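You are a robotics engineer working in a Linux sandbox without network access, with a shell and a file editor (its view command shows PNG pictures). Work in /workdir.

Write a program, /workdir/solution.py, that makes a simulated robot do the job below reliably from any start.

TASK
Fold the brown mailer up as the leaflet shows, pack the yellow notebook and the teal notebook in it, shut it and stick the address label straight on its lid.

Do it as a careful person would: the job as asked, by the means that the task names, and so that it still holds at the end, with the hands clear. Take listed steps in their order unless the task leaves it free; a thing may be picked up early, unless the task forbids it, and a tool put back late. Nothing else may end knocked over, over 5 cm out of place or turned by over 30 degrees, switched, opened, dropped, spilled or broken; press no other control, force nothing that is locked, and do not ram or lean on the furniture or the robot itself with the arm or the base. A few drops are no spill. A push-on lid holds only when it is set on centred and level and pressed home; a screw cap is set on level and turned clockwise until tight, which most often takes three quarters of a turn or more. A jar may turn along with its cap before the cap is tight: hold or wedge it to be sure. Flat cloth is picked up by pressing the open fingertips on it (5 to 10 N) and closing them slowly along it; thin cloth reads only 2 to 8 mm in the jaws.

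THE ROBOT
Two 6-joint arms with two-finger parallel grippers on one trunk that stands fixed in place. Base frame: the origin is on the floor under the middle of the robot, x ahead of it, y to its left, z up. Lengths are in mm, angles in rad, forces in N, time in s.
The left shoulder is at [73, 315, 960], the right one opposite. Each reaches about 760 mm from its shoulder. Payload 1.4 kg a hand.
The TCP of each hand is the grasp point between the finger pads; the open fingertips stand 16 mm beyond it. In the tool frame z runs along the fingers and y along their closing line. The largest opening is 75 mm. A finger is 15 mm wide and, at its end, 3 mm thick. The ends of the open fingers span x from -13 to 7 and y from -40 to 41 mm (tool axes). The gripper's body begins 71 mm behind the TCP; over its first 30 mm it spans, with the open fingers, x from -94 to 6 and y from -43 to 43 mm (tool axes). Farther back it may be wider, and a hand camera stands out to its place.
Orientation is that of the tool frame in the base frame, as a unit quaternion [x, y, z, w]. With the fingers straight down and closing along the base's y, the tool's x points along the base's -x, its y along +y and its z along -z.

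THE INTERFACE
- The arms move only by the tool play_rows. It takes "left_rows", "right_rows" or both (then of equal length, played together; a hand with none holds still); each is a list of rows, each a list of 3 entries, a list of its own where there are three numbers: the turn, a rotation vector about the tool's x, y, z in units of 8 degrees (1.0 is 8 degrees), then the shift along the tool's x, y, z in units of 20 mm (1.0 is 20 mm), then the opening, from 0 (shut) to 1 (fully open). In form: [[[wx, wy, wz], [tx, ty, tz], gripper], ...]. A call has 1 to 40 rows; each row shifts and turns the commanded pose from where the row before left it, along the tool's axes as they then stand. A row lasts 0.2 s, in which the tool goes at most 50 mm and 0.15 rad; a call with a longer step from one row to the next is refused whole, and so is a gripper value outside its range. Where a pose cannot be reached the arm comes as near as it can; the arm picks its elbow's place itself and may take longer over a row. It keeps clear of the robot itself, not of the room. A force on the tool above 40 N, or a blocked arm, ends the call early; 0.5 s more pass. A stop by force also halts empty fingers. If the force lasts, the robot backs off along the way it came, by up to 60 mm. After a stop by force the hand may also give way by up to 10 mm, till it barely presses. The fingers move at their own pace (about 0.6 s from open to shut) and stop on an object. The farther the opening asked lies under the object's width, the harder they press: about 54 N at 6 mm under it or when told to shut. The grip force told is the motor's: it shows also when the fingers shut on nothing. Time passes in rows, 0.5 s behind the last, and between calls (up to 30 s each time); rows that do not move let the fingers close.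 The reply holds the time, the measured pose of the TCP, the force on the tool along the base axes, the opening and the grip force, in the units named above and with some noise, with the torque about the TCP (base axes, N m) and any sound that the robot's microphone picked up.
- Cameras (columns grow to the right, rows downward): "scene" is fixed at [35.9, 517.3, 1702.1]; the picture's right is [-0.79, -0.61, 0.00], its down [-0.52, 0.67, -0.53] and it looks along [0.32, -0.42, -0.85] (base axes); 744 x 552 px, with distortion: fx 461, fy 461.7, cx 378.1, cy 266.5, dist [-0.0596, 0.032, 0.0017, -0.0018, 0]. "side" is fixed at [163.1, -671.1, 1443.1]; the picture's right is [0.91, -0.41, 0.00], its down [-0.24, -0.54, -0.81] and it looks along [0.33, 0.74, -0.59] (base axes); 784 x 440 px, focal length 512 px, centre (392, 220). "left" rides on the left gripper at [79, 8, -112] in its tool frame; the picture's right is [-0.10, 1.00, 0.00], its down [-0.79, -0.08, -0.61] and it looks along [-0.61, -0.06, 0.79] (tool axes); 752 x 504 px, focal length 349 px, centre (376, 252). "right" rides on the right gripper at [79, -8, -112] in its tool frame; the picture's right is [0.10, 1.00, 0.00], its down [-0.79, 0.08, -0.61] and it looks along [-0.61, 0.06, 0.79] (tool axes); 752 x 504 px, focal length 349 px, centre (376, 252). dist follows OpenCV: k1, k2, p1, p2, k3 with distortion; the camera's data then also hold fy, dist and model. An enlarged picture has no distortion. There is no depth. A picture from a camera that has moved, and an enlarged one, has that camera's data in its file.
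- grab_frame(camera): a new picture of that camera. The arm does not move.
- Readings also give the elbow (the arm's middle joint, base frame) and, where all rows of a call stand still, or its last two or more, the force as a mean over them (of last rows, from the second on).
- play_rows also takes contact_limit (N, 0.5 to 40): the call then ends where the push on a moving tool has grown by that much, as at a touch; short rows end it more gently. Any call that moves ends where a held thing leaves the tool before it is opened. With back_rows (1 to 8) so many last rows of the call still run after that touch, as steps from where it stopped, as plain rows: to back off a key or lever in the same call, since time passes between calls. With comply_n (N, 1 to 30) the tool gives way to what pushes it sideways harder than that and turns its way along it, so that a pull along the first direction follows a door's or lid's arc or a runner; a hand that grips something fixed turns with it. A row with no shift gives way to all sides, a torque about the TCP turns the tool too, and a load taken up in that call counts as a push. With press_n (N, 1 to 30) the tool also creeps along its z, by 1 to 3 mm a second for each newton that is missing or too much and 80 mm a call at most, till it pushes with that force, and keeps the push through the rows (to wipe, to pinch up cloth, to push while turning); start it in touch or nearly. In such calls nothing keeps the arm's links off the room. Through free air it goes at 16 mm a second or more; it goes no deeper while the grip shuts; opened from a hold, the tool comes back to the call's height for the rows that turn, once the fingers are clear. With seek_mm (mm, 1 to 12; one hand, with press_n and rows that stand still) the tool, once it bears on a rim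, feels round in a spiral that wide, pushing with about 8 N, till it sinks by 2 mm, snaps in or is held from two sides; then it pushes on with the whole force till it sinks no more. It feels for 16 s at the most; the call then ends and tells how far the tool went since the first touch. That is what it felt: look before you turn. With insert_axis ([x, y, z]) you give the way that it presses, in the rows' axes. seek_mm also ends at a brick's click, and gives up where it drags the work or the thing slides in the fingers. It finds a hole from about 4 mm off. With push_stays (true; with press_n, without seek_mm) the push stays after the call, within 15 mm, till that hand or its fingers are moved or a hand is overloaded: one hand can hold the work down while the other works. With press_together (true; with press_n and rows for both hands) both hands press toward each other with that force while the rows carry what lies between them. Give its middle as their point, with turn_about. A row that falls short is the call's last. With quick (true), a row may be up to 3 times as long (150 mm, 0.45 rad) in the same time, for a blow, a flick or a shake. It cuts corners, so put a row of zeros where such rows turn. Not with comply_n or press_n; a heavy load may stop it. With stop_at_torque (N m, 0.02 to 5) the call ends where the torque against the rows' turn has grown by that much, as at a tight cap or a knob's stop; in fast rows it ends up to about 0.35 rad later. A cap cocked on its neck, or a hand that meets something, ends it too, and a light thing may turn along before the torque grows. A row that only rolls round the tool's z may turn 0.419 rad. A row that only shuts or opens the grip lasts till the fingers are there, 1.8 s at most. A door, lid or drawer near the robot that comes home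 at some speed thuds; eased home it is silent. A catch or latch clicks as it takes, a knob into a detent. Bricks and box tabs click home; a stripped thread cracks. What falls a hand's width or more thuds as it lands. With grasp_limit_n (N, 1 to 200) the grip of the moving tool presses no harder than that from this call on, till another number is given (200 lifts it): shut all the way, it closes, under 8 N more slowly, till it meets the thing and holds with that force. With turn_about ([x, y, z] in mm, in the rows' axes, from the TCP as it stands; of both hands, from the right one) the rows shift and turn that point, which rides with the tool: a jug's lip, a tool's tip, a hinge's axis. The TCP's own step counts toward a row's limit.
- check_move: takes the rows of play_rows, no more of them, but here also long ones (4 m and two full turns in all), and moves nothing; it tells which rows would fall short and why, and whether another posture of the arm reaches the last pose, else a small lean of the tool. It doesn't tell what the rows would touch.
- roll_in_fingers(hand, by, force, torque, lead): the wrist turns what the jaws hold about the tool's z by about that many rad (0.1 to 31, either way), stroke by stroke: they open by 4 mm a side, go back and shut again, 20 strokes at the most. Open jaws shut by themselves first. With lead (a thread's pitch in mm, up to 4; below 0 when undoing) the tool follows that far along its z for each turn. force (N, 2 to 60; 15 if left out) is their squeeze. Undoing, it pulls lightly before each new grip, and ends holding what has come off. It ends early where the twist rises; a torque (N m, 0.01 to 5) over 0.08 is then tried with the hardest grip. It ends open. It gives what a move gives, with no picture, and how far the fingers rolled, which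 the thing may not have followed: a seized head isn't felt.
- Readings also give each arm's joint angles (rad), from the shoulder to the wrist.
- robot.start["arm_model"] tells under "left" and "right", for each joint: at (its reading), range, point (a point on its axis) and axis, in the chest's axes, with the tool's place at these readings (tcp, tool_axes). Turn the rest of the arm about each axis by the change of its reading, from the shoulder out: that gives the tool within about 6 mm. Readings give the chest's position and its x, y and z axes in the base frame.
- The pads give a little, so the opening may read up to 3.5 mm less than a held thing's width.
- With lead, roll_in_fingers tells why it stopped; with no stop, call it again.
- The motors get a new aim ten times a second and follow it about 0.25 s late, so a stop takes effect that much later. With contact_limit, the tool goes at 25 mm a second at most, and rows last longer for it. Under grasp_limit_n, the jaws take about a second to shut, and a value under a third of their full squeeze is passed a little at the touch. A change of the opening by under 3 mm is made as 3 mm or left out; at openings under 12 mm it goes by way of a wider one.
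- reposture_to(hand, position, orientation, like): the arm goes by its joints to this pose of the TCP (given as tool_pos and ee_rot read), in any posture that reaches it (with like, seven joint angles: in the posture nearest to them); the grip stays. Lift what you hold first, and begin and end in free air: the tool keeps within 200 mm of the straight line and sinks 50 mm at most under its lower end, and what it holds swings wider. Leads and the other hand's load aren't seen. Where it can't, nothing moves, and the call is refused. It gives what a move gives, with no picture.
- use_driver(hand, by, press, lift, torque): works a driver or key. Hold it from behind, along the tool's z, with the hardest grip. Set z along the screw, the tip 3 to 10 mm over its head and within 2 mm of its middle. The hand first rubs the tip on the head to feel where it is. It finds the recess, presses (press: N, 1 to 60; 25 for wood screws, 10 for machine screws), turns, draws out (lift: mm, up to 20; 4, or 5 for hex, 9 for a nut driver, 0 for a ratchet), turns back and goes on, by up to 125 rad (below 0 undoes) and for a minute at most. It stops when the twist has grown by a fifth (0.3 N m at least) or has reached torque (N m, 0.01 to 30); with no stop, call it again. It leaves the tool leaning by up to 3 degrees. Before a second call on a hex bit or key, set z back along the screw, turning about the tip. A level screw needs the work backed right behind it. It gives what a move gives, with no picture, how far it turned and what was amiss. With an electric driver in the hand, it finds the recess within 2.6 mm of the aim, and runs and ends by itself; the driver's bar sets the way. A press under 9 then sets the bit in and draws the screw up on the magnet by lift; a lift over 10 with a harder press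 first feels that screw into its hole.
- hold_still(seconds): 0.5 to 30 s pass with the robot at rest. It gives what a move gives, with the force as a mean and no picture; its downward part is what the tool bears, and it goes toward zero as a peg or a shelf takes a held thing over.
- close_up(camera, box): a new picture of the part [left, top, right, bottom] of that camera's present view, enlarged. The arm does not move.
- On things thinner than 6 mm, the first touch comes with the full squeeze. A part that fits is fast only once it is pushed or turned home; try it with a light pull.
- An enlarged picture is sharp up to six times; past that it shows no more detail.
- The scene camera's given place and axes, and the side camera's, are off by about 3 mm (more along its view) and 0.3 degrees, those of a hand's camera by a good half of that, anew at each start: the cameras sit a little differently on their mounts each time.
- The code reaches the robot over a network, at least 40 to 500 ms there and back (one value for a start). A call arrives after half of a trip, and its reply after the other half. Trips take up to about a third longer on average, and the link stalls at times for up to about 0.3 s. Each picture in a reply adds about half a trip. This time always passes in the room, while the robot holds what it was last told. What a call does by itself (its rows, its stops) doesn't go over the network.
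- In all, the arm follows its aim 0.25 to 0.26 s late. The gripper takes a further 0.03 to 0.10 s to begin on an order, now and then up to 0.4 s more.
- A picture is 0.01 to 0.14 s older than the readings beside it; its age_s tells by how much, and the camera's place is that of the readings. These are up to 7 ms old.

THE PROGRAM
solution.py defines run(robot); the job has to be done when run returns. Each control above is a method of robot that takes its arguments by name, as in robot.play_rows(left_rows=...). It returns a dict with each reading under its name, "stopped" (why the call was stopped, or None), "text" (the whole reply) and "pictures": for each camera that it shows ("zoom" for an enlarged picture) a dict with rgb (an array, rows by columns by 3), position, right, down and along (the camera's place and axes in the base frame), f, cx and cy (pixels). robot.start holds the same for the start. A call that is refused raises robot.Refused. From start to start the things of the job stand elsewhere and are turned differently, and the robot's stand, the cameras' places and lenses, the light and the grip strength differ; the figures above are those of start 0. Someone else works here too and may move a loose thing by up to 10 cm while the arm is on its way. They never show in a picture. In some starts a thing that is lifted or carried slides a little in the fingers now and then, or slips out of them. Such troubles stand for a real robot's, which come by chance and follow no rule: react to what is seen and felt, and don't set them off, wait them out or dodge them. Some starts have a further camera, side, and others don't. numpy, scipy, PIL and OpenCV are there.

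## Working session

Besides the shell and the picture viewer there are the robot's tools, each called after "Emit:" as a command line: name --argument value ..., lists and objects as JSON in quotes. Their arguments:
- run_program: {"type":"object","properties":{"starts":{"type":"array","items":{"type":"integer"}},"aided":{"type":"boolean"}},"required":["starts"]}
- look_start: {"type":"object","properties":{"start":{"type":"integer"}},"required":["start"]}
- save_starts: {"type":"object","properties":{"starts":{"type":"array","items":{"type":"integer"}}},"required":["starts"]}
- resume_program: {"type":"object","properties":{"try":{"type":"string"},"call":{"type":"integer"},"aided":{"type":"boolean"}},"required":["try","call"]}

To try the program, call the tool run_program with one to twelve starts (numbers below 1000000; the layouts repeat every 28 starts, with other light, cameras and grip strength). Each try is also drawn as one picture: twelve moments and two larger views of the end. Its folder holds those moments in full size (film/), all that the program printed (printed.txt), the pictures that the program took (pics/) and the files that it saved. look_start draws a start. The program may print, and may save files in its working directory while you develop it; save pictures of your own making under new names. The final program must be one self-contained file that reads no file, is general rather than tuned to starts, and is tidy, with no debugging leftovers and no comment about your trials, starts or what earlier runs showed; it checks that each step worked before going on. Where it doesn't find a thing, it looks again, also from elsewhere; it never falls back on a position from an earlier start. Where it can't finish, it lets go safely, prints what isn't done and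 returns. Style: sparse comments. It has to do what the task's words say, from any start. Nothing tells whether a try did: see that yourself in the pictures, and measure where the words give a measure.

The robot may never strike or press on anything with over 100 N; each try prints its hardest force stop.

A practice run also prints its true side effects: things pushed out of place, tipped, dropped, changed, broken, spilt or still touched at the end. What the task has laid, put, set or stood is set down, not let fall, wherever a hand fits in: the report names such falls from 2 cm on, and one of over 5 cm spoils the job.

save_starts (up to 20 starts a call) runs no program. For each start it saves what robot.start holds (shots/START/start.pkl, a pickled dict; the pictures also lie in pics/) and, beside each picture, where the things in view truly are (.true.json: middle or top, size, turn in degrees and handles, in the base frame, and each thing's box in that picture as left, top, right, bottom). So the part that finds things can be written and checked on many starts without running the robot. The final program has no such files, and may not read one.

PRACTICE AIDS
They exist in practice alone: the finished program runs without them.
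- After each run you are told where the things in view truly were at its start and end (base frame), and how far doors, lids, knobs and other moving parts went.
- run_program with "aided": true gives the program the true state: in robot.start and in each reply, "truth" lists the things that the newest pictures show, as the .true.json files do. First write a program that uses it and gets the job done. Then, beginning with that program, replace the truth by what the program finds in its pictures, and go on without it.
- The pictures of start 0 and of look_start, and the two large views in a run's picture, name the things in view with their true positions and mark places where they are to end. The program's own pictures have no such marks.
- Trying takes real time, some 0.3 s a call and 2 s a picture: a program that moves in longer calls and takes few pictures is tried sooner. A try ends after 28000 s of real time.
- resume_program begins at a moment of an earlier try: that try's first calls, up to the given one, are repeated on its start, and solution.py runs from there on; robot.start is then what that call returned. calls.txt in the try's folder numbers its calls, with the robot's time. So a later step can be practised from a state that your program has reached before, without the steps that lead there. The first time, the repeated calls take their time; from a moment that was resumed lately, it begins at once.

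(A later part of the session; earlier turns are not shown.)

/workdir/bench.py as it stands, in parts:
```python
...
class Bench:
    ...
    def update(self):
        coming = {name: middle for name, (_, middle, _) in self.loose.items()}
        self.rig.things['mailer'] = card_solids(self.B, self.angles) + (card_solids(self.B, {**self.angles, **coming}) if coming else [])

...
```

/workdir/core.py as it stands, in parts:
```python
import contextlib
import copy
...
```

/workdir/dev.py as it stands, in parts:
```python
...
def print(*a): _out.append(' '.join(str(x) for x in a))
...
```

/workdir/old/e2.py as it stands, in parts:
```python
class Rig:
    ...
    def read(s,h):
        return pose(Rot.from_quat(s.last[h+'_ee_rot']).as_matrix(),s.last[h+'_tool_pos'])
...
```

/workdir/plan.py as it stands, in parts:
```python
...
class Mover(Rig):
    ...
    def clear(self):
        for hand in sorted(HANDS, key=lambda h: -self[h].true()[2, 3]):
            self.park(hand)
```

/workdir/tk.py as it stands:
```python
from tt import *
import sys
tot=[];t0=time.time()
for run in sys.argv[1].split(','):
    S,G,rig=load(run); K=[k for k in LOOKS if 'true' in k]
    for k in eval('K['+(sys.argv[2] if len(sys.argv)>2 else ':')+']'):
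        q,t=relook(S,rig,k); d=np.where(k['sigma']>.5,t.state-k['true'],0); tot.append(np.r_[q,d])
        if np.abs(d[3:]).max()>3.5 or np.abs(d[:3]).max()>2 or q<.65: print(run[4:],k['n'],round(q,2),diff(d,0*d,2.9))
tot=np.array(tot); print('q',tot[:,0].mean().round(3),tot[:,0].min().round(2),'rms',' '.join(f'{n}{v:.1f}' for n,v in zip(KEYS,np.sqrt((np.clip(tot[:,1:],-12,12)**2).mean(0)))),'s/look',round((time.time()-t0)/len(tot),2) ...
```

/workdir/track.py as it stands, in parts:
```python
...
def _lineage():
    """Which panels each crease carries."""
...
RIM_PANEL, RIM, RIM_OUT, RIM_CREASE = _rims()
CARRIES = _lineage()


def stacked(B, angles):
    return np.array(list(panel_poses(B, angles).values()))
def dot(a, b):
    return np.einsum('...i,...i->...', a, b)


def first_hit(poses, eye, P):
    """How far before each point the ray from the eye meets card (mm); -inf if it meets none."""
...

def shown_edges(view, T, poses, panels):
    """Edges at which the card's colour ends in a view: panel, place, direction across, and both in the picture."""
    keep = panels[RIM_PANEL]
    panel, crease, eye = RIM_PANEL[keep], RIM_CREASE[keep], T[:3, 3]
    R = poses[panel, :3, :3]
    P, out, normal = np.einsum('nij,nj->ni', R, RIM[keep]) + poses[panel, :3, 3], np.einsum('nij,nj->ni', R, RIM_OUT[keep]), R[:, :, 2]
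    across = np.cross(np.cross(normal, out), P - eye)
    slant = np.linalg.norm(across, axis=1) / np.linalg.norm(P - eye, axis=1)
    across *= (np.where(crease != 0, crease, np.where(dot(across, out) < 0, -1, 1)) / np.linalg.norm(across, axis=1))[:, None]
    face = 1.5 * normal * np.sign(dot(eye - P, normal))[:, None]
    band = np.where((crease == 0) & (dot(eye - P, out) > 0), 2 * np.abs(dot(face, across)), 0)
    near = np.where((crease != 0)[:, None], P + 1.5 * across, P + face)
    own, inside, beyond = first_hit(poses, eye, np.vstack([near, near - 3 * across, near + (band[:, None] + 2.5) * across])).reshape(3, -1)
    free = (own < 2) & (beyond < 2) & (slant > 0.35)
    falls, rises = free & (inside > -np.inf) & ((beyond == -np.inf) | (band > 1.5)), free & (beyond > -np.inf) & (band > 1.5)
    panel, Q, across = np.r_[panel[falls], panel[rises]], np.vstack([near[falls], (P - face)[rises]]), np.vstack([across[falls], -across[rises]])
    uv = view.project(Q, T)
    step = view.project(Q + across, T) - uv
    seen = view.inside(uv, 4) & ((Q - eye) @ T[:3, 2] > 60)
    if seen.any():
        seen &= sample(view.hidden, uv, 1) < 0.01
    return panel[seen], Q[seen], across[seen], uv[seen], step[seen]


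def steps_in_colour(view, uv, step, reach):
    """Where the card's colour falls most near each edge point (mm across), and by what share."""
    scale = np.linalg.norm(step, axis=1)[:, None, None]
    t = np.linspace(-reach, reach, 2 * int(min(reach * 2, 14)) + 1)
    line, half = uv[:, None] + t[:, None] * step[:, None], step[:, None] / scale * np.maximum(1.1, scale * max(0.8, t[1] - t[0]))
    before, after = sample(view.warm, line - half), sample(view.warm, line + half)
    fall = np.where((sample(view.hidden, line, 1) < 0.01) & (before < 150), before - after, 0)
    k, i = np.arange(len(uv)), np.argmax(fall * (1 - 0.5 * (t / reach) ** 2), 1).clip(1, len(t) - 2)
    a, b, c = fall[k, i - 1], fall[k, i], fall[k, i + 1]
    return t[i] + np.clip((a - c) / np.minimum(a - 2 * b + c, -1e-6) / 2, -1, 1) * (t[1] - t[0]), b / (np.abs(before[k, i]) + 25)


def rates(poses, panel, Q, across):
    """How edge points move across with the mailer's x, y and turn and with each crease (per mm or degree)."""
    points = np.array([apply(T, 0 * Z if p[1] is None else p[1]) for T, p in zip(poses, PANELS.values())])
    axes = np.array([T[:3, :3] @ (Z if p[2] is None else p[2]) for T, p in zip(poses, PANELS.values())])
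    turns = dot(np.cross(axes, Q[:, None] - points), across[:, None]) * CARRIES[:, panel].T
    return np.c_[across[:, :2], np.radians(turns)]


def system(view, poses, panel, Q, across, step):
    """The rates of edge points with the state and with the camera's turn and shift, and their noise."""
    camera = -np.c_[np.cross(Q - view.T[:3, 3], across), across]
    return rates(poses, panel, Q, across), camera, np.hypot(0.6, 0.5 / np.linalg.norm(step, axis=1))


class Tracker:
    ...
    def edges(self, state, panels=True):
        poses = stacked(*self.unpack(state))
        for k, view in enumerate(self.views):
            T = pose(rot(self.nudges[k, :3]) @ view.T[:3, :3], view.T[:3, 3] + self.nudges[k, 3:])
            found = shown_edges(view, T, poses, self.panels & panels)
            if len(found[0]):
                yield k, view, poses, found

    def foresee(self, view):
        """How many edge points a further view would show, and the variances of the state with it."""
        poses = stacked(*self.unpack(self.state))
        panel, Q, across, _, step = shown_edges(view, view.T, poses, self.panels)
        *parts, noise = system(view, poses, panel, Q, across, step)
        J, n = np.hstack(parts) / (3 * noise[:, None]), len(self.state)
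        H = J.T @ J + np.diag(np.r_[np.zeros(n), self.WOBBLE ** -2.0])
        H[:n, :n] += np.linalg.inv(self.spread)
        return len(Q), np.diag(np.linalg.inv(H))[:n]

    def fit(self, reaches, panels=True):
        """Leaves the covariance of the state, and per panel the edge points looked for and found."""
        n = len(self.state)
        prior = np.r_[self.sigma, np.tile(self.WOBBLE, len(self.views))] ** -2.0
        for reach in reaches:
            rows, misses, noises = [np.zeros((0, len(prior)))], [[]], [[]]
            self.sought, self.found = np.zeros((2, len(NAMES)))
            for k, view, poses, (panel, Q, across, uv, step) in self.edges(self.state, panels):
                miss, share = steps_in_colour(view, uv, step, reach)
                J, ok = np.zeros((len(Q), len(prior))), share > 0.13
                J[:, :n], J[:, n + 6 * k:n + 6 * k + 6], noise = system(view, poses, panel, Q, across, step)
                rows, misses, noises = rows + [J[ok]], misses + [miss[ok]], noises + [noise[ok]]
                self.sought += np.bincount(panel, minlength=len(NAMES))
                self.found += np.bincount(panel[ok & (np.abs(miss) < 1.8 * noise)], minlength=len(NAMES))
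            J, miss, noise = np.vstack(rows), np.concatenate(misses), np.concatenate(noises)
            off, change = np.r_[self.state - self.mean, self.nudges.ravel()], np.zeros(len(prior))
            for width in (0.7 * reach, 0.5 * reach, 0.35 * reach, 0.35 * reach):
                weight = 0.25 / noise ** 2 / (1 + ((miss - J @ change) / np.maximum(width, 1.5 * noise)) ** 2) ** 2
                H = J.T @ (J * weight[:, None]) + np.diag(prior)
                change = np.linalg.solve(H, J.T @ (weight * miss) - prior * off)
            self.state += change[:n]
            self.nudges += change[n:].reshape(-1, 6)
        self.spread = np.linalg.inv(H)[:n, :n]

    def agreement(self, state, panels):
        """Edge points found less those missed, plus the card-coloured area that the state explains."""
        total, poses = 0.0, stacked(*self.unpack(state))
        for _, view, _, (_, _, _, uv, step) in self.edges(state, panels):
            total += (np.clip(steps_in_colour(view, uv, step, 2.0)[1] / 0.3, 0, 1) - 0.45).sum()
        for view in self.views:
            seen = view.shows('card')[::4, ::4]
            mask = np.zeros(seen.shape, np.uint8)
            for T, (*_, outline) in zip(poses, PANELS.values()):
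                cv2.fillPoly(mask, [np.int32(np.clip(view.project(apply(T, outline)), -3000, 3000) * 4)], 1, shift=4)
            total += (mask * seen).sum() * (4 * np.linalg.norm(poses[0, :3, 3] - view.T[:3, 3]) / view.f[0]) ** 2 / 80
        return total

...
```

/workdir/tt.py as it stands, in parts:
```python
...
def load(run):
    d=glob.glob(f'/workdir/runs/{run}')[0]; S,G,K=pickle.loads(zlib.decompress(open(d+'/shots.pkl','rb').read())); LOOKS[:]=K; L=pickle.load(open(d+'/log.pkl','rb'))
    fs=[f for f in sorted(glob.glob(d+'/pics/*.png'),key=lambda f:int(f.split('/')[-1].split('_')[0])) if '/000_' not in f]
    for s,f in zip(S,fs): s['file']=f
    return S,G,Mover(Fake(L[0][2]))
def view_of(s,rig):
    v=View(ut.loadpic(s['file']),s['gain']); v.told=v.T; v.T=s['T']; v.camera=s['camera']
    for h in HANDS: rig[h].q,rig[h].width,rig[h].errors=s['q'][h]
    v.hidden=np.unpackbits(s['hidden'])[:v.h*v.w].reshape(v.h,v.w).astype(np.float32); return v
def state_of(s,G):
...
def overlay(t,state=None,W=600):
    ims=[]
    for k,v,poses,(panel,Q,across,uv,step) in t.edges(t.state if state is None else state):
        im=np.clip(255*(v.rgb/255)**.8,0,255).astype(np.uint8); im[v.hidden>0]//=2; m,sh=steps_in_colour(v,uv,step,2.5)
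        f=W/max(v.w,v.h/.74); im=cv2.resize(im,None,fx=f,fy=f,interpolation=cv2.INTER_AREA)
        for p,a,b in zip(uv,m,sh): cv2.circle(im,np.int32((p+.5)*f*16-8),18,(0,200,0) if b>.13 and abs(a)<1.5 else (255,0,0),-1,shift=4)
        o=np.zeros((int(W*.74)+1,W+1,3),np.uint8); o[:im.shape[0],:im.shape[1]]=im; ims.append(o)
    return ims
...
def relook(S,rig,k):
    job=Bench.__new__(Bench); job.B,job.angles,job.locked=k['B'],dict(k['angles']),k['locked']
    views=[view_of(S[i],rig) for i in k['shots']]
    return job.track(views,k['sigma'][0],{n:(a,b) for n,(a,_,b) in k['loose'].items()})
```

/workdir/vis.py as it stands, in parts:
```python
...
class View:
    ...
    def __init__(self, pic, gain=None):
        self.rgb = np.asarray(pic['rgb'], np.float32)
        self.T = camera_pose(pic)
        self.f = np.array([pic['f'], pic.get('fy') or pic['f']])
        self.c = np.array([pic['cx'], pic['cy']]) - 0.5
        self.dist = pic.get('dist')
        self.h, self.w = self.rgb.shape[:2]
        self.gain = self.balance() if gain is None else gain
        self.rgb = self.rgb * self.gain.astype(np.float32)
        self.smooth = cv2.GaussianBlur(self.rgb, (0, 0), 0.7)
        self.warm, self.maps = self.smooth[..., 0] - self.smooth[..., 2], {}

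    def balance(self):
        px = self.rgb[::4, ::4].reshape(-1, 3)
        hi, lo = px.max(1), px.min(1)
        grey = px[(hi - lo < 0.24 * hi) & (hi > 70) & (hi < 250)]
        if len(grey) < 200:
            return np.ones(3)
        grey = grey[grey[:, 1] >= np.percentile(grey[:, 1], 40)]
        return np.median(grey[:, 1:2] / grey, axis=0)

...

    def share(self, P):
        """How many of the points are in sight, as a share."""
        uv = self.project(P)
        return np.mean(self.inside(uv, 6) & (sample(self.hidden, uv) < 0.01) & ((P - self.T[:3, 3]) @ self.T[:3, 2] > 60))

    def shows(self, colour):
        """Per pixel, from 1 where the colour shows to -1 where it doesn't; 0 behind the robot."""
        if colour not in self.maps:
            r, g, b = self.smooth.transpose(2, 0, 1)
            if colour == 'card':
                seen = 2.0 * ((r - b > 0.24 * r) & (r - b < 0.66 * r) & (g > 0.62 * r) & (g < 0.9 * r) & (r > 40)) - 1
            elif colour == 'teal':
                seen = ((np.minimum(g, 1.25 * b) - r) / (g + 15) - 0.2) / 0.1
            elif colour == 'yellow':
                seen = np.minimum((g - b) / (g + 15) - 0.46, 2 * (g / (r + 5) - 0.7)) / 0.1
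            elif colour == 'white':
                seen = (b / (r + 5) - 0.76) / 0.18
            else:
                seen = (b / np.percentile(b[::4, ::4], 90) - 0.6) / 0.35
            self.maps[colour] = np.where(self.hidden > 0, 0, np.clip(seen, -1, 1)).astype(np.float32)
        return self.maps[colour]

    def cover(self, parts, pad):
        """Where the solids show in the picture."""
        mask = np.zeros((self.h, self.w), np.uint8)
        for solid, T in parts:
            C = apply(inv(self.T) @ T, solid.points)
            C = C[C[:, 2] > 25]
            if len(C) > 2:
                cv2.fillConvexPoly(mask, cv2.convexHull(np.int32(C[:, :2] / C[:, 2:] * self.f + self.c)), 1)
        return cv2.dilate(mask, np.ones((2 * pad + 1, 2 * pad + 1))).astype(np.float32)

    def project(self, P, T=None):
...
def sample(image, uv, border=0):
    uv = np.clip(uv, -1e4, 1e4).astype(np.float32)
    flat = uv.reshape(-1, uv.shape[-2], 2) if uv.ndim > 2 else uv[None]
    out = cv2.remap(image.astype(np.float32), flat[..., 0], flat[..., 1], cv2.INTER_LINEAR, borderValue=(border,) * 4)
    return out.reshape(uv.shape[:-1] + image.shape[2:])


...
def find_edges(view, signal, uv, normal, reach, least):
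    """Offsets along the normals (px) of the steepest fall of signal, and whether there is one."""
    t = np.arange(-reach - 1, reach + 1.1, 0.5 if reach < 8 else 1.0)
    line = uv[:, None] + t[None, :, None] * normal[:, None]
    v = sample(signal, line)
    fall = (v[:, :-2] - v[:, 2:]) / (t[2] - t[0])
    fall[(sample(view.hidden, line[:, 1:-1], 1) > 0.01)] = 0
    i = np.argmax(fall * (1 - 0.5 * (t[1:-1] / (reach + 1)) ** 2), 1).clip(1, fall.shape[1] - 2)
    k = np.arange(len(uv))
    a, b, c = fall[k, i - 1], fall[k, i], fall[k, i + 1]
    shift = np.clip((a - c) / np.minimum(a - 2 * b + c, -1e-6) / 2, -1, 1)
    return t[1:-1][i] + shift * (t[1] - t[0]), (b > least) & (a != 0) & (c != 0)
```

```bash
cd /workdir; python - <<'E'
s=open('vis.py').read()
s=s.replace("""        self.rgb = np.asarray(pic['rgb'], np.float32)
""","""        self.rgb = np.asarray(pic['rgb'], np.uint8)
""")
s=s.replace("""        self.rgb = self.rgb * self.gain.astype(np.float32)
        self.smooth = cv2.GaussianBlur(self.rgb, (0, 0), 0.7)
        self.warm, self.maps = self.smooth[..., 0] - self.smooth[..., 2], {}
""","""        r, _, b = self.colours()
        self.warm, self.maps = r - b, {}

    def colours(self):
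        return cv2.GaussianBlur(self.rgb * self.gain.astype(np.float32), (0, 0), 0.7).transpose(2, 0, 1)

    def brightness(self):
        if 'grey' not in self.maps:
            self.maps['grey'] = self.rgb @ np.float32([0.4, 0.5, 0.1])
        return self.maps['grey']
""")
s=s.replace("px = self.rgb[::4, ::4].reshape(-1, 3)","px = self.rgb[::4, ::4].reshape(-1, 3).astype(float)")
s=s.replace("r, g, b = self.smooth.transpose(2, 0, 1)","r, g, b = self.colours()")
s=s.replace("cv2.remap(image.astype(np.float32),","cv2.remap(np.asarray(image, np.float32),")
s=s.replace("return cv2.dilate(mask, np.ones((2 * pad + 1, 2 * pad + 1))).astype(np.float32)","return cv2.dilate(mask, np.ones((2 * pad + 1, 2 * pad + 1)))")
s=s.replace("""    def share(self, P):""","""    def clear(self, uv):
        \"\"\"Whether points of the picture show the room, and not the robot.\"\"\"
        ij = np.clip(uv, 0, [self.w - 1, self.h - 1]).astype(int)
        return self.inside(uv) & (self.hidden[ij[..., 1], ij[..., 0]] == 0)

    def share(self, P):""")
s=s.replace("(sample(self.hidden, uv) < 0.01)","self.clear(uv)")
s=s.replace("fall[(sample(view.hidden, line[:, 1:-1], 1) > 0.01)] = 0","fall[~view.clear(line[:, 1:-1])] = 0")
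open('vis.py','w').write(s)
s=open('track.py').read()
a=s.index("def shown_edges"); b=s.index("def rates")
s=s[:a]+'''def shown_edges(view, T, poses, panels):
    """The card's edges in a view. A cut face shows as a dark line; elsewhere the card's colour ends."""
    keep = panels[RIM_PANEL]
    panel, crease, eye = RIM_PANEL[keep], RIM_CREASE[keep], T[:3, 3]
    R = poses[panel, :3, :3]
    P, out, normal = np.einsum('nij,nj->ni', R, RIM[keep]) + poses[panel, :3, 3], np.einsum('nij,nj->ni', R, RIM_OUT[keep]), R[:, :, 2]
    along = np.cross(normal, out)
    across = np.cross(along, P - eye)
    slant = np.linalg.norm(across, axis=1) / np.linalg.norm(P - eye, axis=1)
    across *= (np.where(crease != 0, crease, np.where(dot(across, out) < 0, -1, 1)) / np.linalg.norm(across, axis=1))[:, None]
    half = 1.5 * np.where(crease != 0, 1, np.abs(dot(normal, across)))
    lined = (crease == 0) & (dot(eye - P, out) > 0) & (half * view.f[0] / np.linalg.norm(P - eye, axis=1) > LINED)
    Q = P + np.where(lined, 0, np.where((crease == 0) & (dot(eye - P, out) > 0), FACE, 1) * half)[:, None] * across
    near = P + np.where(crease != 0, 1.5 * across.T, 1.5 * normal.T * np.sign(dot(eye - P, normal))).T
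    own, inside, beyond = first_hit(poses, eye, np.vstack([near, near - 3 * across, P + (half[:, None] + 2.5) * across])).reshape(3, -1)
    uv = view.project(Q, T)
    seen = (own < 2) & (beyond < 2) & (slant > 0.35) & (lined | (inside > -np.inf) & (beyond == -np.inf))
    seen &= view.inside(uv, 4) & view.clear(uv) & ((Q - eye) @ T[:3, 2] > 60)
    step, run = (view.project(Q + way, T) - uv for way in (across, along))
    return Edges(*(column[seen] for column in (panel, Q, across, uv, step, run, lined * half)))


def contrasts(view, edges, reach):
    """Where each edge point shows best nearby (mm across), and with what contrast."""
    scale = np.linalg.norm(edges.step, axis=1)[:, None, None]
    t = np.linspace(-reach, reach, 2 * int(min(reach * 2, 14)) + 1)
    line, way = edges.uv[:, None] + t[:, None] * edges.step[:, None], edges.step[:, None] / scale
    half = way * np.maximum(1.1, scale * max(0.8, t[1] - t[0]))
    before = sample(view.warm, line - half)
    fall, level = (before - sample(view.warm, line + half)) * (before < 150), np.abs(before) + 25
    grey, wide, lined = view.brightness(), way * (scale * edges.half[:, None, None] + WIDE), edges.half[:, None] > 0
    darkest = lambda uv: np.min([sample(grey, uv + k * edges.run[:, None]) for k in (-2.4, 0, 2.4)], 0)
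    sides = np.minimum(darkest(line - wide), darkest(line + wide))
    fall, level = np.where(lined, GAIN * (sides - darkest(line)), fall) * view.clear(line), np.where(lined, sides + 15, level)
    k, i = np.arange(len(line)), np.argmax(fall * (1 - 0.5 * (t / reach) ** 2), 1).clip(1, len(t) - 2)
    a, b, c = fall[k, i - 1], fall[k, i], fall[k, i + 1]
    return t[i] + np.clip((a - c) / np.minimum(a - 2 * b + c, -1e-6) / 2, -1, 1) * (t[1] - t[0]), b / level[k, i]


LINED, FACE, WIDE, GAIN = 0.8, 0, 1.2, 1.0


'''+s[b:]
s=s.replace("""CARRIES = _lineage()
""","""CARRIES = _lineage()
# Per point: its panel, place and direction across; in the picture its place and a millimetre across and along; half the width of its line.
Edges = collections.namedtuple('Edges', 'panel Q across uv step run half')
""")
s=s.replace('''def system(view, poses, panel, Q, across, step):''','''def system(view, poses, edges):''')
s=s.replace('''    camera = -np.c_[np.cross(Q - view.T[:3, 3], across), across]
    return rates(poses, panel, Q, across), camera, np.hypot(0.6, 0.5 / np.linalg.norm(step, axis=1))''','''    camera = -np.c_[np.cross(edges.Q - view.T[:3, 3], edges.across), edges.across]
    return rates(poses, *edges[:3]), camera, np.hypot(0.6, 0.5 / np.linalg.norm(edges.step, axis=1))''')
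s=s.replace('''        panel, Q, across, _, step = shown_edges(view, view.T, poses, self.panels)
        *parts, noise = system(view, poses, panel, Q, across, step)''','''        *parts, noise = system(view, poses, shown_edges(view, view.T, poses, self.panels))''').replace("return len(Q), np.diag","return len(noise), np.diag")
s=s.replace('''            for k, view, poses, (panel, Q, across, uv, step) in self.edges(self.state, panels):
                miss, share = steps_in_colour(view, uv, step, reach)
                J, ok = np.zeros((len(Q), len(prior))), share > 0.13
                J[:, :n], J[:, n + 6 * k:n + 6 * k + 6], noise = system(view, poses, panel, Q, across, step)''','''            for k, view, poses, edges in self.edges(self.state, panels):
                miss, share = contrasts(view, edges, reach)
                J, ok = np.zeros((len(miss), len(prior))), share > 0.13
                J[:, :n], J[:, n + 6 * k:n + 6 * k + 6], noise = system(view, poses, edges)''')
s=s.replace("np.bincount(panel,","np.bincount(edges.panel,").replace("np.bincount(panel[","np.bincount(edges.panel[")
s=s.replace('''for _, view, _, (_, _, _, uv, step) in self.edges(state, panels):
            total += (np.clip(steps_in_colour(view, uv, step, 2.0)[1]''','''for _, view, _, edges in self.edges(state, panels):
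            total += (np.clip(contrasts(view, edges, 2.0)[1]''')
open('track.py','w').write(s)
s=open('core.py').read().replace("import contextlib","import collections\nimport contextlib"); open('core.py','w').write(s)
s=open('tt.py').read().replace(".reshape(v.h,v.w).astype(np.float32)",".reshape(v.h,v.w)").replace("for k,v,poses,(panel,Q,across,uv,step) in t.edges(t.state if state is None else state):","for k,v,poses,E in t.edges(t.state if state is None else state):").replace("m,sh=steps_in_colour(v,uv,step,2.5)","m,sh=contrasts(v,E,2.5); uv=E.uv")
s+='''
def setg(**k):
    import off; off.__dict__.update(k)
'''
open('tt.py','w').write(s)
E
python tk.py 063_start1 5:
```

```text
start1 186 0.8 x-0.9 y+0.4 yaw+0.3 wingR-5.2
start1 198 0.82 x-0.4 y-0.1 yaw+0.2 tuck+3.6 wingR-6.4 wingL-5.9
start1 222 0.87 x-2.0 y+2.0 yaw+0.2
start1 231 0.84 x-0.2 y+2.2 yaw+0.2 wingL-4.3
start1 237 0.87 x+0.3 y+1.1 yaw+0.2 wingR-4.5 wingL-3.9
start1 418 0.77 x+0.5 y+2.4 yaw-0.0
start1 456 0.86 x+2.0 y+2.9 yaw+0.3
start1 489 0.88 x+0.1 y+1.2 yaw+0.4 tuck+4.6
start1 612 0.78 x+2.7 y+0.5 yaw+0.1 lid+3.2
start1 618 0.69 x+2.1 y-1.9 yaw+0.3 back-4.3 lid+5.5
q 0.843 0.69 rms x1.0 y1.2 yaw0.2 front1.1 back1.2 lid1.6 tuck1.6 fearR0.7 bearR0.2 outerR0.4 topR0.3 innerR0.2 wingR2.0 fearL0.4 bearL0.4 outerL0.6 topL0.6 innerL0.5 wingL1.7 s/look 0.25
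```

```bash
cd /workdir; cat > q.py <<'E'
from tt import *
import itertools
D=[]
for run,sl in (('063_start1',slice(2,None)),('063_start13',slice(0,40,5))):
    S,G,rig=load(run); D+=[(S,rig,k) for k in [k for k in LOOKS if 'true' in k][sl]]
base=dict(LINED=.8,FACE=0,WIDE=1.2,GAIN=1.)
for ch in ({},dict(LINED=.5),dict(LINED=1.2),dict(LINED=1.2,FACE=-.5),dict(FACE=.7),dict(FACE=-.7),dict(WIDE=.7),dict(WIDE=1.8),dict(GAIN=.7),dict(GAIN=1.4)):
    setg(**{**base,**ch}); tot=[]
    for S,rig,k in D:
        q,t=relook(S,rig,k); tot.append(np.r_[q,np.where(k['sigma']>.5,t.state-k['true'],0)])
    tot=np.array(tot); r=np.sqrt((np.clip(tot[:,1:],-12,12)**2).mean(0))
    print(ch,'q',tot[:,0].mean().round(3),tot[:,0].min().round(2),'pos',r[:3].round(2).tolist(),'walls',r[3:7].round(2).tolist(),'rest',np.sqrt((r[7:]**2).mean()).round(2),'max',np.abs(tot[:,4:]).max().round(1))
E
python q.py
```

```text
{} q 0.859 0.69 pos [0.89, 1.1, 0.21] walls [1.01, 1.1, 1.41, 1.56] rest 0.82 max 6.4
{'LINED': 0.5} q 0.851 0.7 pos [0.9, 1.11, 0.21] walls [1.02, 1.09, 1.44, 1.61] rest 0.84 max 6.5
{'LINED': 1.2} q 0.865 0.69 pos [0.85, 1.1, 0.21] walls [1.03, 1.12, 1.4, 1.59] rest 0.82 max 6.4
{'LINED': 1.2, 'FACE': -0.5} q 0.862 0.7 pos [0.87, 1.07, 0.21] walls [0.99, 1.09, 1.41, 1.57] rest 0.81 max 6.2
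{'FACE': 0.7} q 0.859 0.7 pos [0.89, 1.13, 0.21] walls [1.03, 1.13, 1.41, 1.58] rest 0.84 max 6.5
{'FACE': -0.7} q 0.858 0.69 pos [0.89, 1.09, 0.21] walls [0.99, 1.08, 1.41, 1.57] rest 0.8 max 6.2
{'WIDE': 0.7} q 0.866 0.79 pos [0.81, 1.11, 0.21] walls [0.93, 1.07, 1.38, 1.52] rest 0.8 max 6.3
{'WIDE': 1.8} q 0.847 0.68 pos [0.92, 1.1, 0.21] walls [0.99, 1.11, 1.41, 1.63] rest 0.83 max 6.4
{'GAIN': 0.7} q 0.851 0.68 pos [0.9, 1.11, 0.21] walls [1.01, 1.11, 1.41, 1.56] rest 0.82 max 6.4
{'GAIN': 1.4} q 0.862 0.7 pos [0.89, 1.1, 0.21] walls [1.01, 1.1, 1.4, 1.59] rest 0.81 max 6.4
```

```bash
cd /workdir; ls; wc -l core.py model.py vis.py arm.py solid.py plan.py track.py sight.py bench.py fold.py job.py dev.py st.py mk.py; cat mk.py; cat st.py
```

```text
arm.py
bench.py
core.py
dev.py
draw.py
dryall.sh
dsum.sh
fold.py
job.py
lg.py
mk.py
model.py
n.sh
off.py
old
pics
plan.py
q.py
runs
shots
show.py
sight.py
solid.py
solution.py
st.py
start0
tk.py
track.py
tt.py
ut.py
v
vis.py
   121 core.py
    37 model.py
   163 vis.py
   177 arm.py
    91 solid.py
   173 plan.py
   311 track.py
   211 sight.py
   309 bench.py
   333 fold.py
   343 job.py
   124 dev.py
     1 st.py
    13 mk.py
  2407 total
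"""mk.py steps.py [run# [start] ck#]  -> solution.py"""
import sys,glob,base64
SRC='core model vis arm solid plan track sight bench fold job'.split()
def source(steps,ck=None):
    st=base64.b64encode(open(ck,'rb').read()).decode() if ck else ''
    return ''.join(open(f'/workdir/{f}.py').read() for f in SRC+['dev'])+open(steps).read()+f'\nSTATE={st!r}\n'
def find(args):
    if not args: return None
    run=f'runs/{int(args[0]):03d}_'+(f'start{args[1]}' if len(args)>2 else '*')
    return glob.glob(f'{run}/ck_{args[-1]}_*.pkl')[0]
if __name__=='__main__':
    ck=find(sys.argv[2:]); open('solution.py','w').write(source(sys.argv[1],ck))
    if ck: print('try',ck.split('/')[1],'call',ck[:-4].split('_')[-1])
```

```bash
cd /workdir; cat core.py model.py
```

```text
import collections
import contextlib
import copy
import re

import numpy as np
import cv2
from scipy.ndimage import grey_erosion
from scipy.spatial import ConvexHull
from scipy.spatial.transform import Rotation as Rot

np.set_printoptions(precision=1, suppress=True, linewidth=200)
HANDS = ('left', 'right')
X, Y, Z = np.eye(3)
TIP = np.array([0, 0, 16.])
TABLE = 760.0
RANDOM = np.random.default_rng(1)


class Stuck(Exception):
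    pass


def other(hand):
    return HANDS[hand == 'left']


def unit(v):
    v = np.asarray(v, float)
    return v / np.linalg.norm(v)


def rot(v):
    return cv2.Rodrigues(np.asarray(v, float))[0]


def rotvec(R):
    return Rot.from_matrix(R).as_rotvec()


def pose(R=None, p=None):
    T = np.eye(4)
    if R is not None:
        T[:3, :3] = R
    if p is not None:
        T[:3, 3] = p
    return T


def inv(T):
    return pose(T[:3, :3].T, -T[:3, :3].T @ T[:3, 3])


def apply(T, P):
    return np.asarray(P, float) @ T[:3, :3].T + T[:3, 3]


def hinge(point, axis, angle):
    R = rot(np.asarray(axis, float) * angle)
    return pose(R, point - R @ point)


def aim(z, x):
    """Tool orientation with the fingers along z and the camera side toward x."""
    z = unit(z)
    x = unit(x - np.dot(x, z) * z)
    return np.column_stack([x, np.cross(z, x), z])


def blend(A, B, s):
    return pose(A[:3, :3] @ rot(s * rotvec(A[:3, :3].T @ B[:3, :3])), A[:3, 3] + s * (B[:3, 3] - A[:3, 3]))


def wrap(a):
    return (a + np.pi) % (2 * np.pi) - np.pi


class Chain:
    """Kinematics of one arm; joint vectors have six entries."""
    REST = np.array([0, 0, np.pi / 2, np.pi / 2, np.pi / 2, 0])
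    LO = np.array([-2.583, -1.536, 0.035, -1.536, 0.035, -2.059])
    HI = np.array([3.019, 2.059, 3.054, 1.536, 3.107, 2.059])

    def __init__(self, hand):
        s = self.s = 1 if hand == 'left' else -1
        self.base = np.array([60., 300 * s, 960])
        self.points = self.base + np.array([[0, 0, 0], [20, 0, 0], [20, 0, 264], [265, 0, 324], [265, 0, 250], [265, 0, 250.]])
        self.axes = np.array([-s * Z, Y, Y, Y, s * X, s * Z])
        self.tool = pose(np.diag([-1., 1, -1]), self.base + [221, 0, 83.7])

    def links(self, q):
        T, out = np.eye(4), []
        for p, a, d in zip(self.points, self.axes, q - self.REST):
            T = T @ hinge(p, a, d)
            out.append(T)
        return out

    def fk(self, q):
        return self.links(q)[-1] @ self.tool

    def ik(self, T):
        x, z = T[:3, 0], T[:3, 2]
        w = T[:3, 3] - 166.3 * z - 44 * x - self.base
        az = np.arctan2(w[1], w[0])
        e, n = np.array([np.cos(az), np.sin(az), 0]), np.array([-np.sin(az), np.cos(az), 0])
        pitch = np.arctan2(-z @ e, -z[2])
        side = np.arcsin(np.clip(z @ n, -1, 1))
        r, h = w @ e + 74 * np.sin(pitch) - 20, w[2] + 74 * np.cos(pitch)
        a, b, d = 264., np.hypot(245, 60), np.hypot(r, h)
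        bend = np.arccos(np.clip((d * d - a * a - b * b) / (2 * a * b), -1, 1))
        q2 = np.arctan2(r, h) - np.arctan2(b * np.sin(bend), a + b * np.cos(bend))
        q3 = bend + np.arctan2(60, 245)
        q = np.array([-self.s * az, q2, q3, wrap(pitch + np.pi - q2 - q3), np.pi / 2 + self.s * side, 0])
        R = self.fk(q)[:3, :3]
        q[5] = -self.s * np.arctan2(x @ R[:, 1], x @ R[:, 0])
        return q, d - (a + b)

    def margin(self, T):
        """Least distance to a joint's end in rad; negative where the pose is out of reach."""
        q, over = self.ik(T)
        return min(np.min(q - self.LO), np.min(self.HI - q), -over / 100)


def _mirror(pts):
    return [(-x, y) for x, y in pts[::-1]]


def _panels():
    """name: (parent, a point of the crease, its axis, outline), in the flat blank's frame; z = 0 is mid card."""
    arc = [(82.5 - 22 + 22 * np.cos(a), 253 + 22 * np.sin(a)) for a in np.linspace(0, np.pi / 2, 5)]
    notch = [(11 * np.cos(a), -110.5 + 11 * np.sin(a)) for a in np.linspace(np.pi, 0, 7)]
    P = {'floor': (None, None, None, [(-98.2, -62.5), (98.2, -62.5), (98.2, 62.5), (-98.2, 62.5)]),
         'front': ('floor', (0, -62.5), -X, [(-95, -110.5)] + notch + [(95, -110.5), (95, -62.5), (-95, -62.5)]),
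         'back': ('floor', (0, 62.5), X, [(-95, 62.5), (95, 62.5), (95, 110.5), (-95, 110.5)]),
         'lid': ('back', (0, 110.5), X, [(-87.3, 110.5), (87.3, 110.5), (87.3, 232), (-87.3, 232)]),
         'tuck': ('lid', (0, 232), X, [(-82.5, 232), (82.5, 232)] + arc + _mirror(arc))}
    ear = [(95, 65.7), (149.5, 65.7), (153.5, 69.7), (153.5, 93), (128.5, 106.5), (95, 109)]
    side = {'fear': ('front', 95, [(x, -y) for x, y in ear[::-1]]),
            'bear': ('back', 95, ear),
            'outer': ('floor', 98.2, [(98.2, -64), (146.2, -64), (146.2, 64), (98.2, 64)]),
            'top': ('outer', 146.2, [(146.2, -60), (153, -60), (153, 60), (146.2, 60)]),
            'inner': ('top', 153, [(153, -59.7), (199.2, -57), (199.2, 57), (153, 59.7)]),
            'wing': ('lid', 87.3, [(87.3, 113), (94, 114.5), (101, 119.5), (110, 131), (119, 146.5), (126.4, 165),
                                   (126.4, 212), (87.3, 225.5)])}
    for s, tag in ((1, 'R'), (-1, 'L')):
        for name, (parent, x, pts) in side.items():
            P[name + tag] = (parent + tag if parent in side else parent, (s * x, 0), -s * Y, pts if s > 0 else _mirror(pts))
    return {k: (a, b and np.array([*b, 0.]), c, np.array([(x, y, 0.) for x, y in d])) for k, (a, b, c, d) in P.items()}


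PANELS = _panels()


def panel_poses(B, angles):
    out = {}
    for name, (parent, point, axis, _) in PANELS.items():
        out[name] = B if parent is None else out[parent] @ hinge(point, axis, np.radians(angles.get(name, 0)))
    return out
```

```bash
cd /workdir; cat arm.py
```

```text
class Arm(Chain):
    """An arm with a model of how its true pose differs from its readings."""
    MASS = np.array([0, 1.47, 0.98, 0.47, 0.4, 0.65])
    CENTRES = np.array([[0, 0, 0], [20, 0, 132], [142, 0, 318], [285, 0, 270], [265, 0, 240], [262, 0, 175.]])
    FLEX = np.radians([0, 0.07, 0.08, 0.38, 0.9, 0])
    PLAY = np.radians([0.135, 0.02, 0, 0, 0, 0.035])
    STIFF = np.array([80, 80, 80, 10, 10, 10.])
    DRAG = np.radians([0.17, 0.35, 0.25, 0.15, 0.2, 0.22])
    SIGMA = np.r_[np.radians([1.2, 1, 1, 2.5, 2.5, 2.5, 1.2, 1.2, 0.01]), 6, 6, 4, np.radians([0.15] * 3), 2, 2, 2]

    def __init__(self, hand, reading):
        super().__init__(hand)
        self.hand = hand
        self.errors = np.zeros(18)
        self.way = np.zeros(6)
        self.q = None
        self.update(reading)
        self.cmd, self.grip, self.push, self.lead = self.read.copy(), 1.0, np.zeros(3), np.zeros(6)
        self.goal, self.load, self.tip, self.unsure = None, [], TIP, False
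        s = self.s
        self.mount = pose(aim([-0.6087, -0.0609 * s, 0.7911], [-0.0995 * s, 0.995, 0]), [79.1, 7.9 * s, -112.5])

    def update(self, reading):
        h = self.hand
        q = np.delete(reading[h + '_joint angles'], 2)
        self.read = self.fk(q)
        self.width = reading[h + '_gripper_width']
        if self.q is not None:
            self.way = np.clip(self.way + (q - self.q) / 0.003, -1, 1)
        self.q = q

    def sag(self, q):
        links = np.array(self.links(q))
        R, t = links[:, :3, :3], links[:, :3, 3]
        at = np.einsum('nij,nj->ni', R, self.points) + t
        centres = np.einsum('nij,nj->ni', R, self.base + self.CENTRES) + t
        mass = np.cumsum(self.MASS[::-1])[::-1]
        moment = np.cumsum((centres * self.MASS[:, None])[::-1], 0)[::-1] - mass[:, None] * at
        return self.FLEX * 9.81e-3 * (np.cross(moment, -Z) * np.einsum('nij,nj->ni', R, self.axes)).sum(1)

    def stand(self, errors):
        return nudge(pose(None, self.base), errors[6:12]) @ pose(None, -self.base)

    def loaded(self):
        return self.q + self.sag(self.q) - self.PLAY * self.way

    def true(self, q=None, errors=None):
        """The tool's true pose for loaded joint angles (the present ones if none are given)."""
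        e = self.errors if errors is None else errors
        return self.stand(e) @ self.fk((self.loaded() if q is None else q) + e[:6])

    def bent(self):
        """The tool's true pose while it bears on something."""
        return self.true(self.loaded() - self.FLEX * self.STIFF * (self.ik(self.cmd)[0] - self.q - self.DRAG * self.way))

    def camera(self, q=None, errors=None):
        return nudge(self.true(q, errors) @ self.mount, (self.errors if errors is None else errors)[12:])

    def joints_for(self, T):
        q = self.ik(inv(self.stand(self.errors)) @ T)[0] - self.errors[:6]
        return q - self.sag(q)

    def command(self, q, push, lead):
        """The pose to command so that the joints come to q while the fingertips push with a force."""
        q = q + self.DRAG * lead
        if push.any():
            links = self.links(q)
            tip = apply(links[-1] @ self.tool, self.tip)
            torque = [np.cross(T[:3, :3] @ a, tip - apply(T, p)) @ push / 1000 for T, a, p in zip(links, self.axes, self.points)]
            q = q + (1 / self.STIFF + self.FLEX) * torque
        return self.fk(q)

    def slack(self, T):
        T = inv(self.stand(self.errors)) @ T
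        q, over = self.ik(T)
        q = q - self.errors[:6]
        return min(np.min(q - self.LO), np.min(self.HI - q), q[2] - 0.55, -over / 100 + 0.5)


class Rig:
    """Moves both arms along paths of true poses."""

    def __init__(self, robot):
        self.robot, self.reply, self.clicks = robot, robot.start, 0
        self.arms = {h: Arm(h, robot.start) for h in HANDS}

    def __getitem__(self, hand):
        return self.arms[hand]

    def send(self, aims, **options):
        """aims: per hand, one (commanded pose, opening) for each row."""
        while all(aims.values()):
            rows = {}
            for h, seq in aims.items():
                arm, rows[h + '_rows'] = self[h], []
                for T, g in seq[:40]:
                    D = inv(arm.cmd) @ T
                    rows[h + '_rows'].append([(rotvec(D[:3, :3]) / np.radians(8)).tolist(), (D[:3, 3] / 20).tolist(), float(g)])
                    arm.cmd, arm.grip = T, g
            idle = {h: arm.read for h, arm in self.arms.items() if h not in aims}
            self.take(self.robot.play_rows(**rows, **options))
            stop = self.reply['stopped']
            if not stop:
                aims = {h: seq[40:] for h, seq in aims.items()}
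                continue
            told = {h: (arm.cmd, arm.grip) for h, arm in self.arms.items()}
            for h, arm in self.arms.items():
                arm.cmd, arm.unsure = idle.get(h, arm.read).copy(), arm.unsure or h in aims
            row = re.search(r'row (\d+)', stop)
            if row and 'left the tool' in stop and not any(arm.load for arm in self.arms.values()):
                aims = self.resumed({h: seq[min(int(row[1]), len(seq)) - 1:] for h, seq in aims.items()}, told)
                continue
            for arm in self.arms.values():
                arm.goal, arm.push = None, np.zeros(3)
            raise Stuck(stop)

    def resumed(self, rest, told):
        """A stop sets both hands' commands to where they are; these aims lead back and go on."""
        count, steps = len(next(iter(rest.values()))), 1
        rest = {h: rest.get(h, [told[h]] * count) for h in HANDS}
        for h, arm in self.arms.items():
            D = inv(arm.cmd) @ rest[h][0][0]
            steps = max(steps, int(max(np.linalg.norm(D[:3, 3]) / 25, np.linalg.norm(rotvec(D[:3, :3])) / 0.1)) + 1)
        return {h: [(blend(self[h].cmd, seq[0][0], k / steps), seq[0][1]) for k in range(1, steps)] + seq for h, seq in rest.items()}

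    def take(self, reply):
        self.reply = reply
        self.clicks += str(reply.get('heard')).count('click')
        for arm in self.arms.values():
            arm.update(reply)

    def drive(self, plans, rest=0, **options):
        """plans: per hand, one (joint angles, opening, push) for each row."""
        aims = {}
        for h, plan in plans.items():
            arm, aims[h] = self[h], []
            before = arm.q
            for q, opening, push in plan:
                arm.lead = np.clip(arm.lead + (q - before) / 0.003, -1, 1)
                aims[h].append((arm.command(q, push, arm.lead), opening))
                before, arm.push = q, push
            aims[h] += aims[h][-1:] * rest
        self.send(aims, **options)

    def follow(self, paths, step=12.0, turn=0.1, rest=0, **options):
        """paths: per hand, equally many stations (true pose[, opening[, push]]); the way between them is straight."""
        now = {h: (self[h].true() if self[h].goal is None else self[h].goal, self[h].grip, self[h].push) for h in paths}
        plans = {h: [] for h in paths}
        for stations in zip(*paths.values()):
            goal = {}
            for h, s in zip(paths, stations):
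                s = (s if isinstance(s, tuple) else (s,)) + (None, None)
                goal[h] = tuple(old if new is None else np.asarray(new, float) for old, new in zip(now[h], s))
            n = 1
            for h in paths:
                D = inv(now[h][0]) @ goal[h][0]
                n = max(n, np.linalg.norm(D[:3, 3]) / step, np.linalg.norm(rotvec(D[:3, :3])) / turn,
                        np.linalg.norm((goal[h][2] - now[h][2]) / [1.4, 1.4, 3.5]))
            n = int(np.ceil(n - 1e-3))
            for h in paths:
                (A, ga, fa), (B, gb, fb) = now[h], goal[h]
                plans[h] += [(self[h].joints_for(blend(A, B, s)), ga + (gb - ga) * s, fa + (fb - fa) * s) for s in np.arange(1, n + 1) / n]
            now = goal
        for h in paths:
            self[h].goal = now[h][0]
        self.drive(plans, rest, **options)

    def go(self, hand, *stations, **options):
        self.follow({hand: stations}, **options)

    def jaws(self, hand, opening, **options):
        self.send({hand: [(self[hand].cmd, opening)]}, **options)

    def wait(self, seconds):
        self.take(self.robot.hold_still(seconds=seconds))
```

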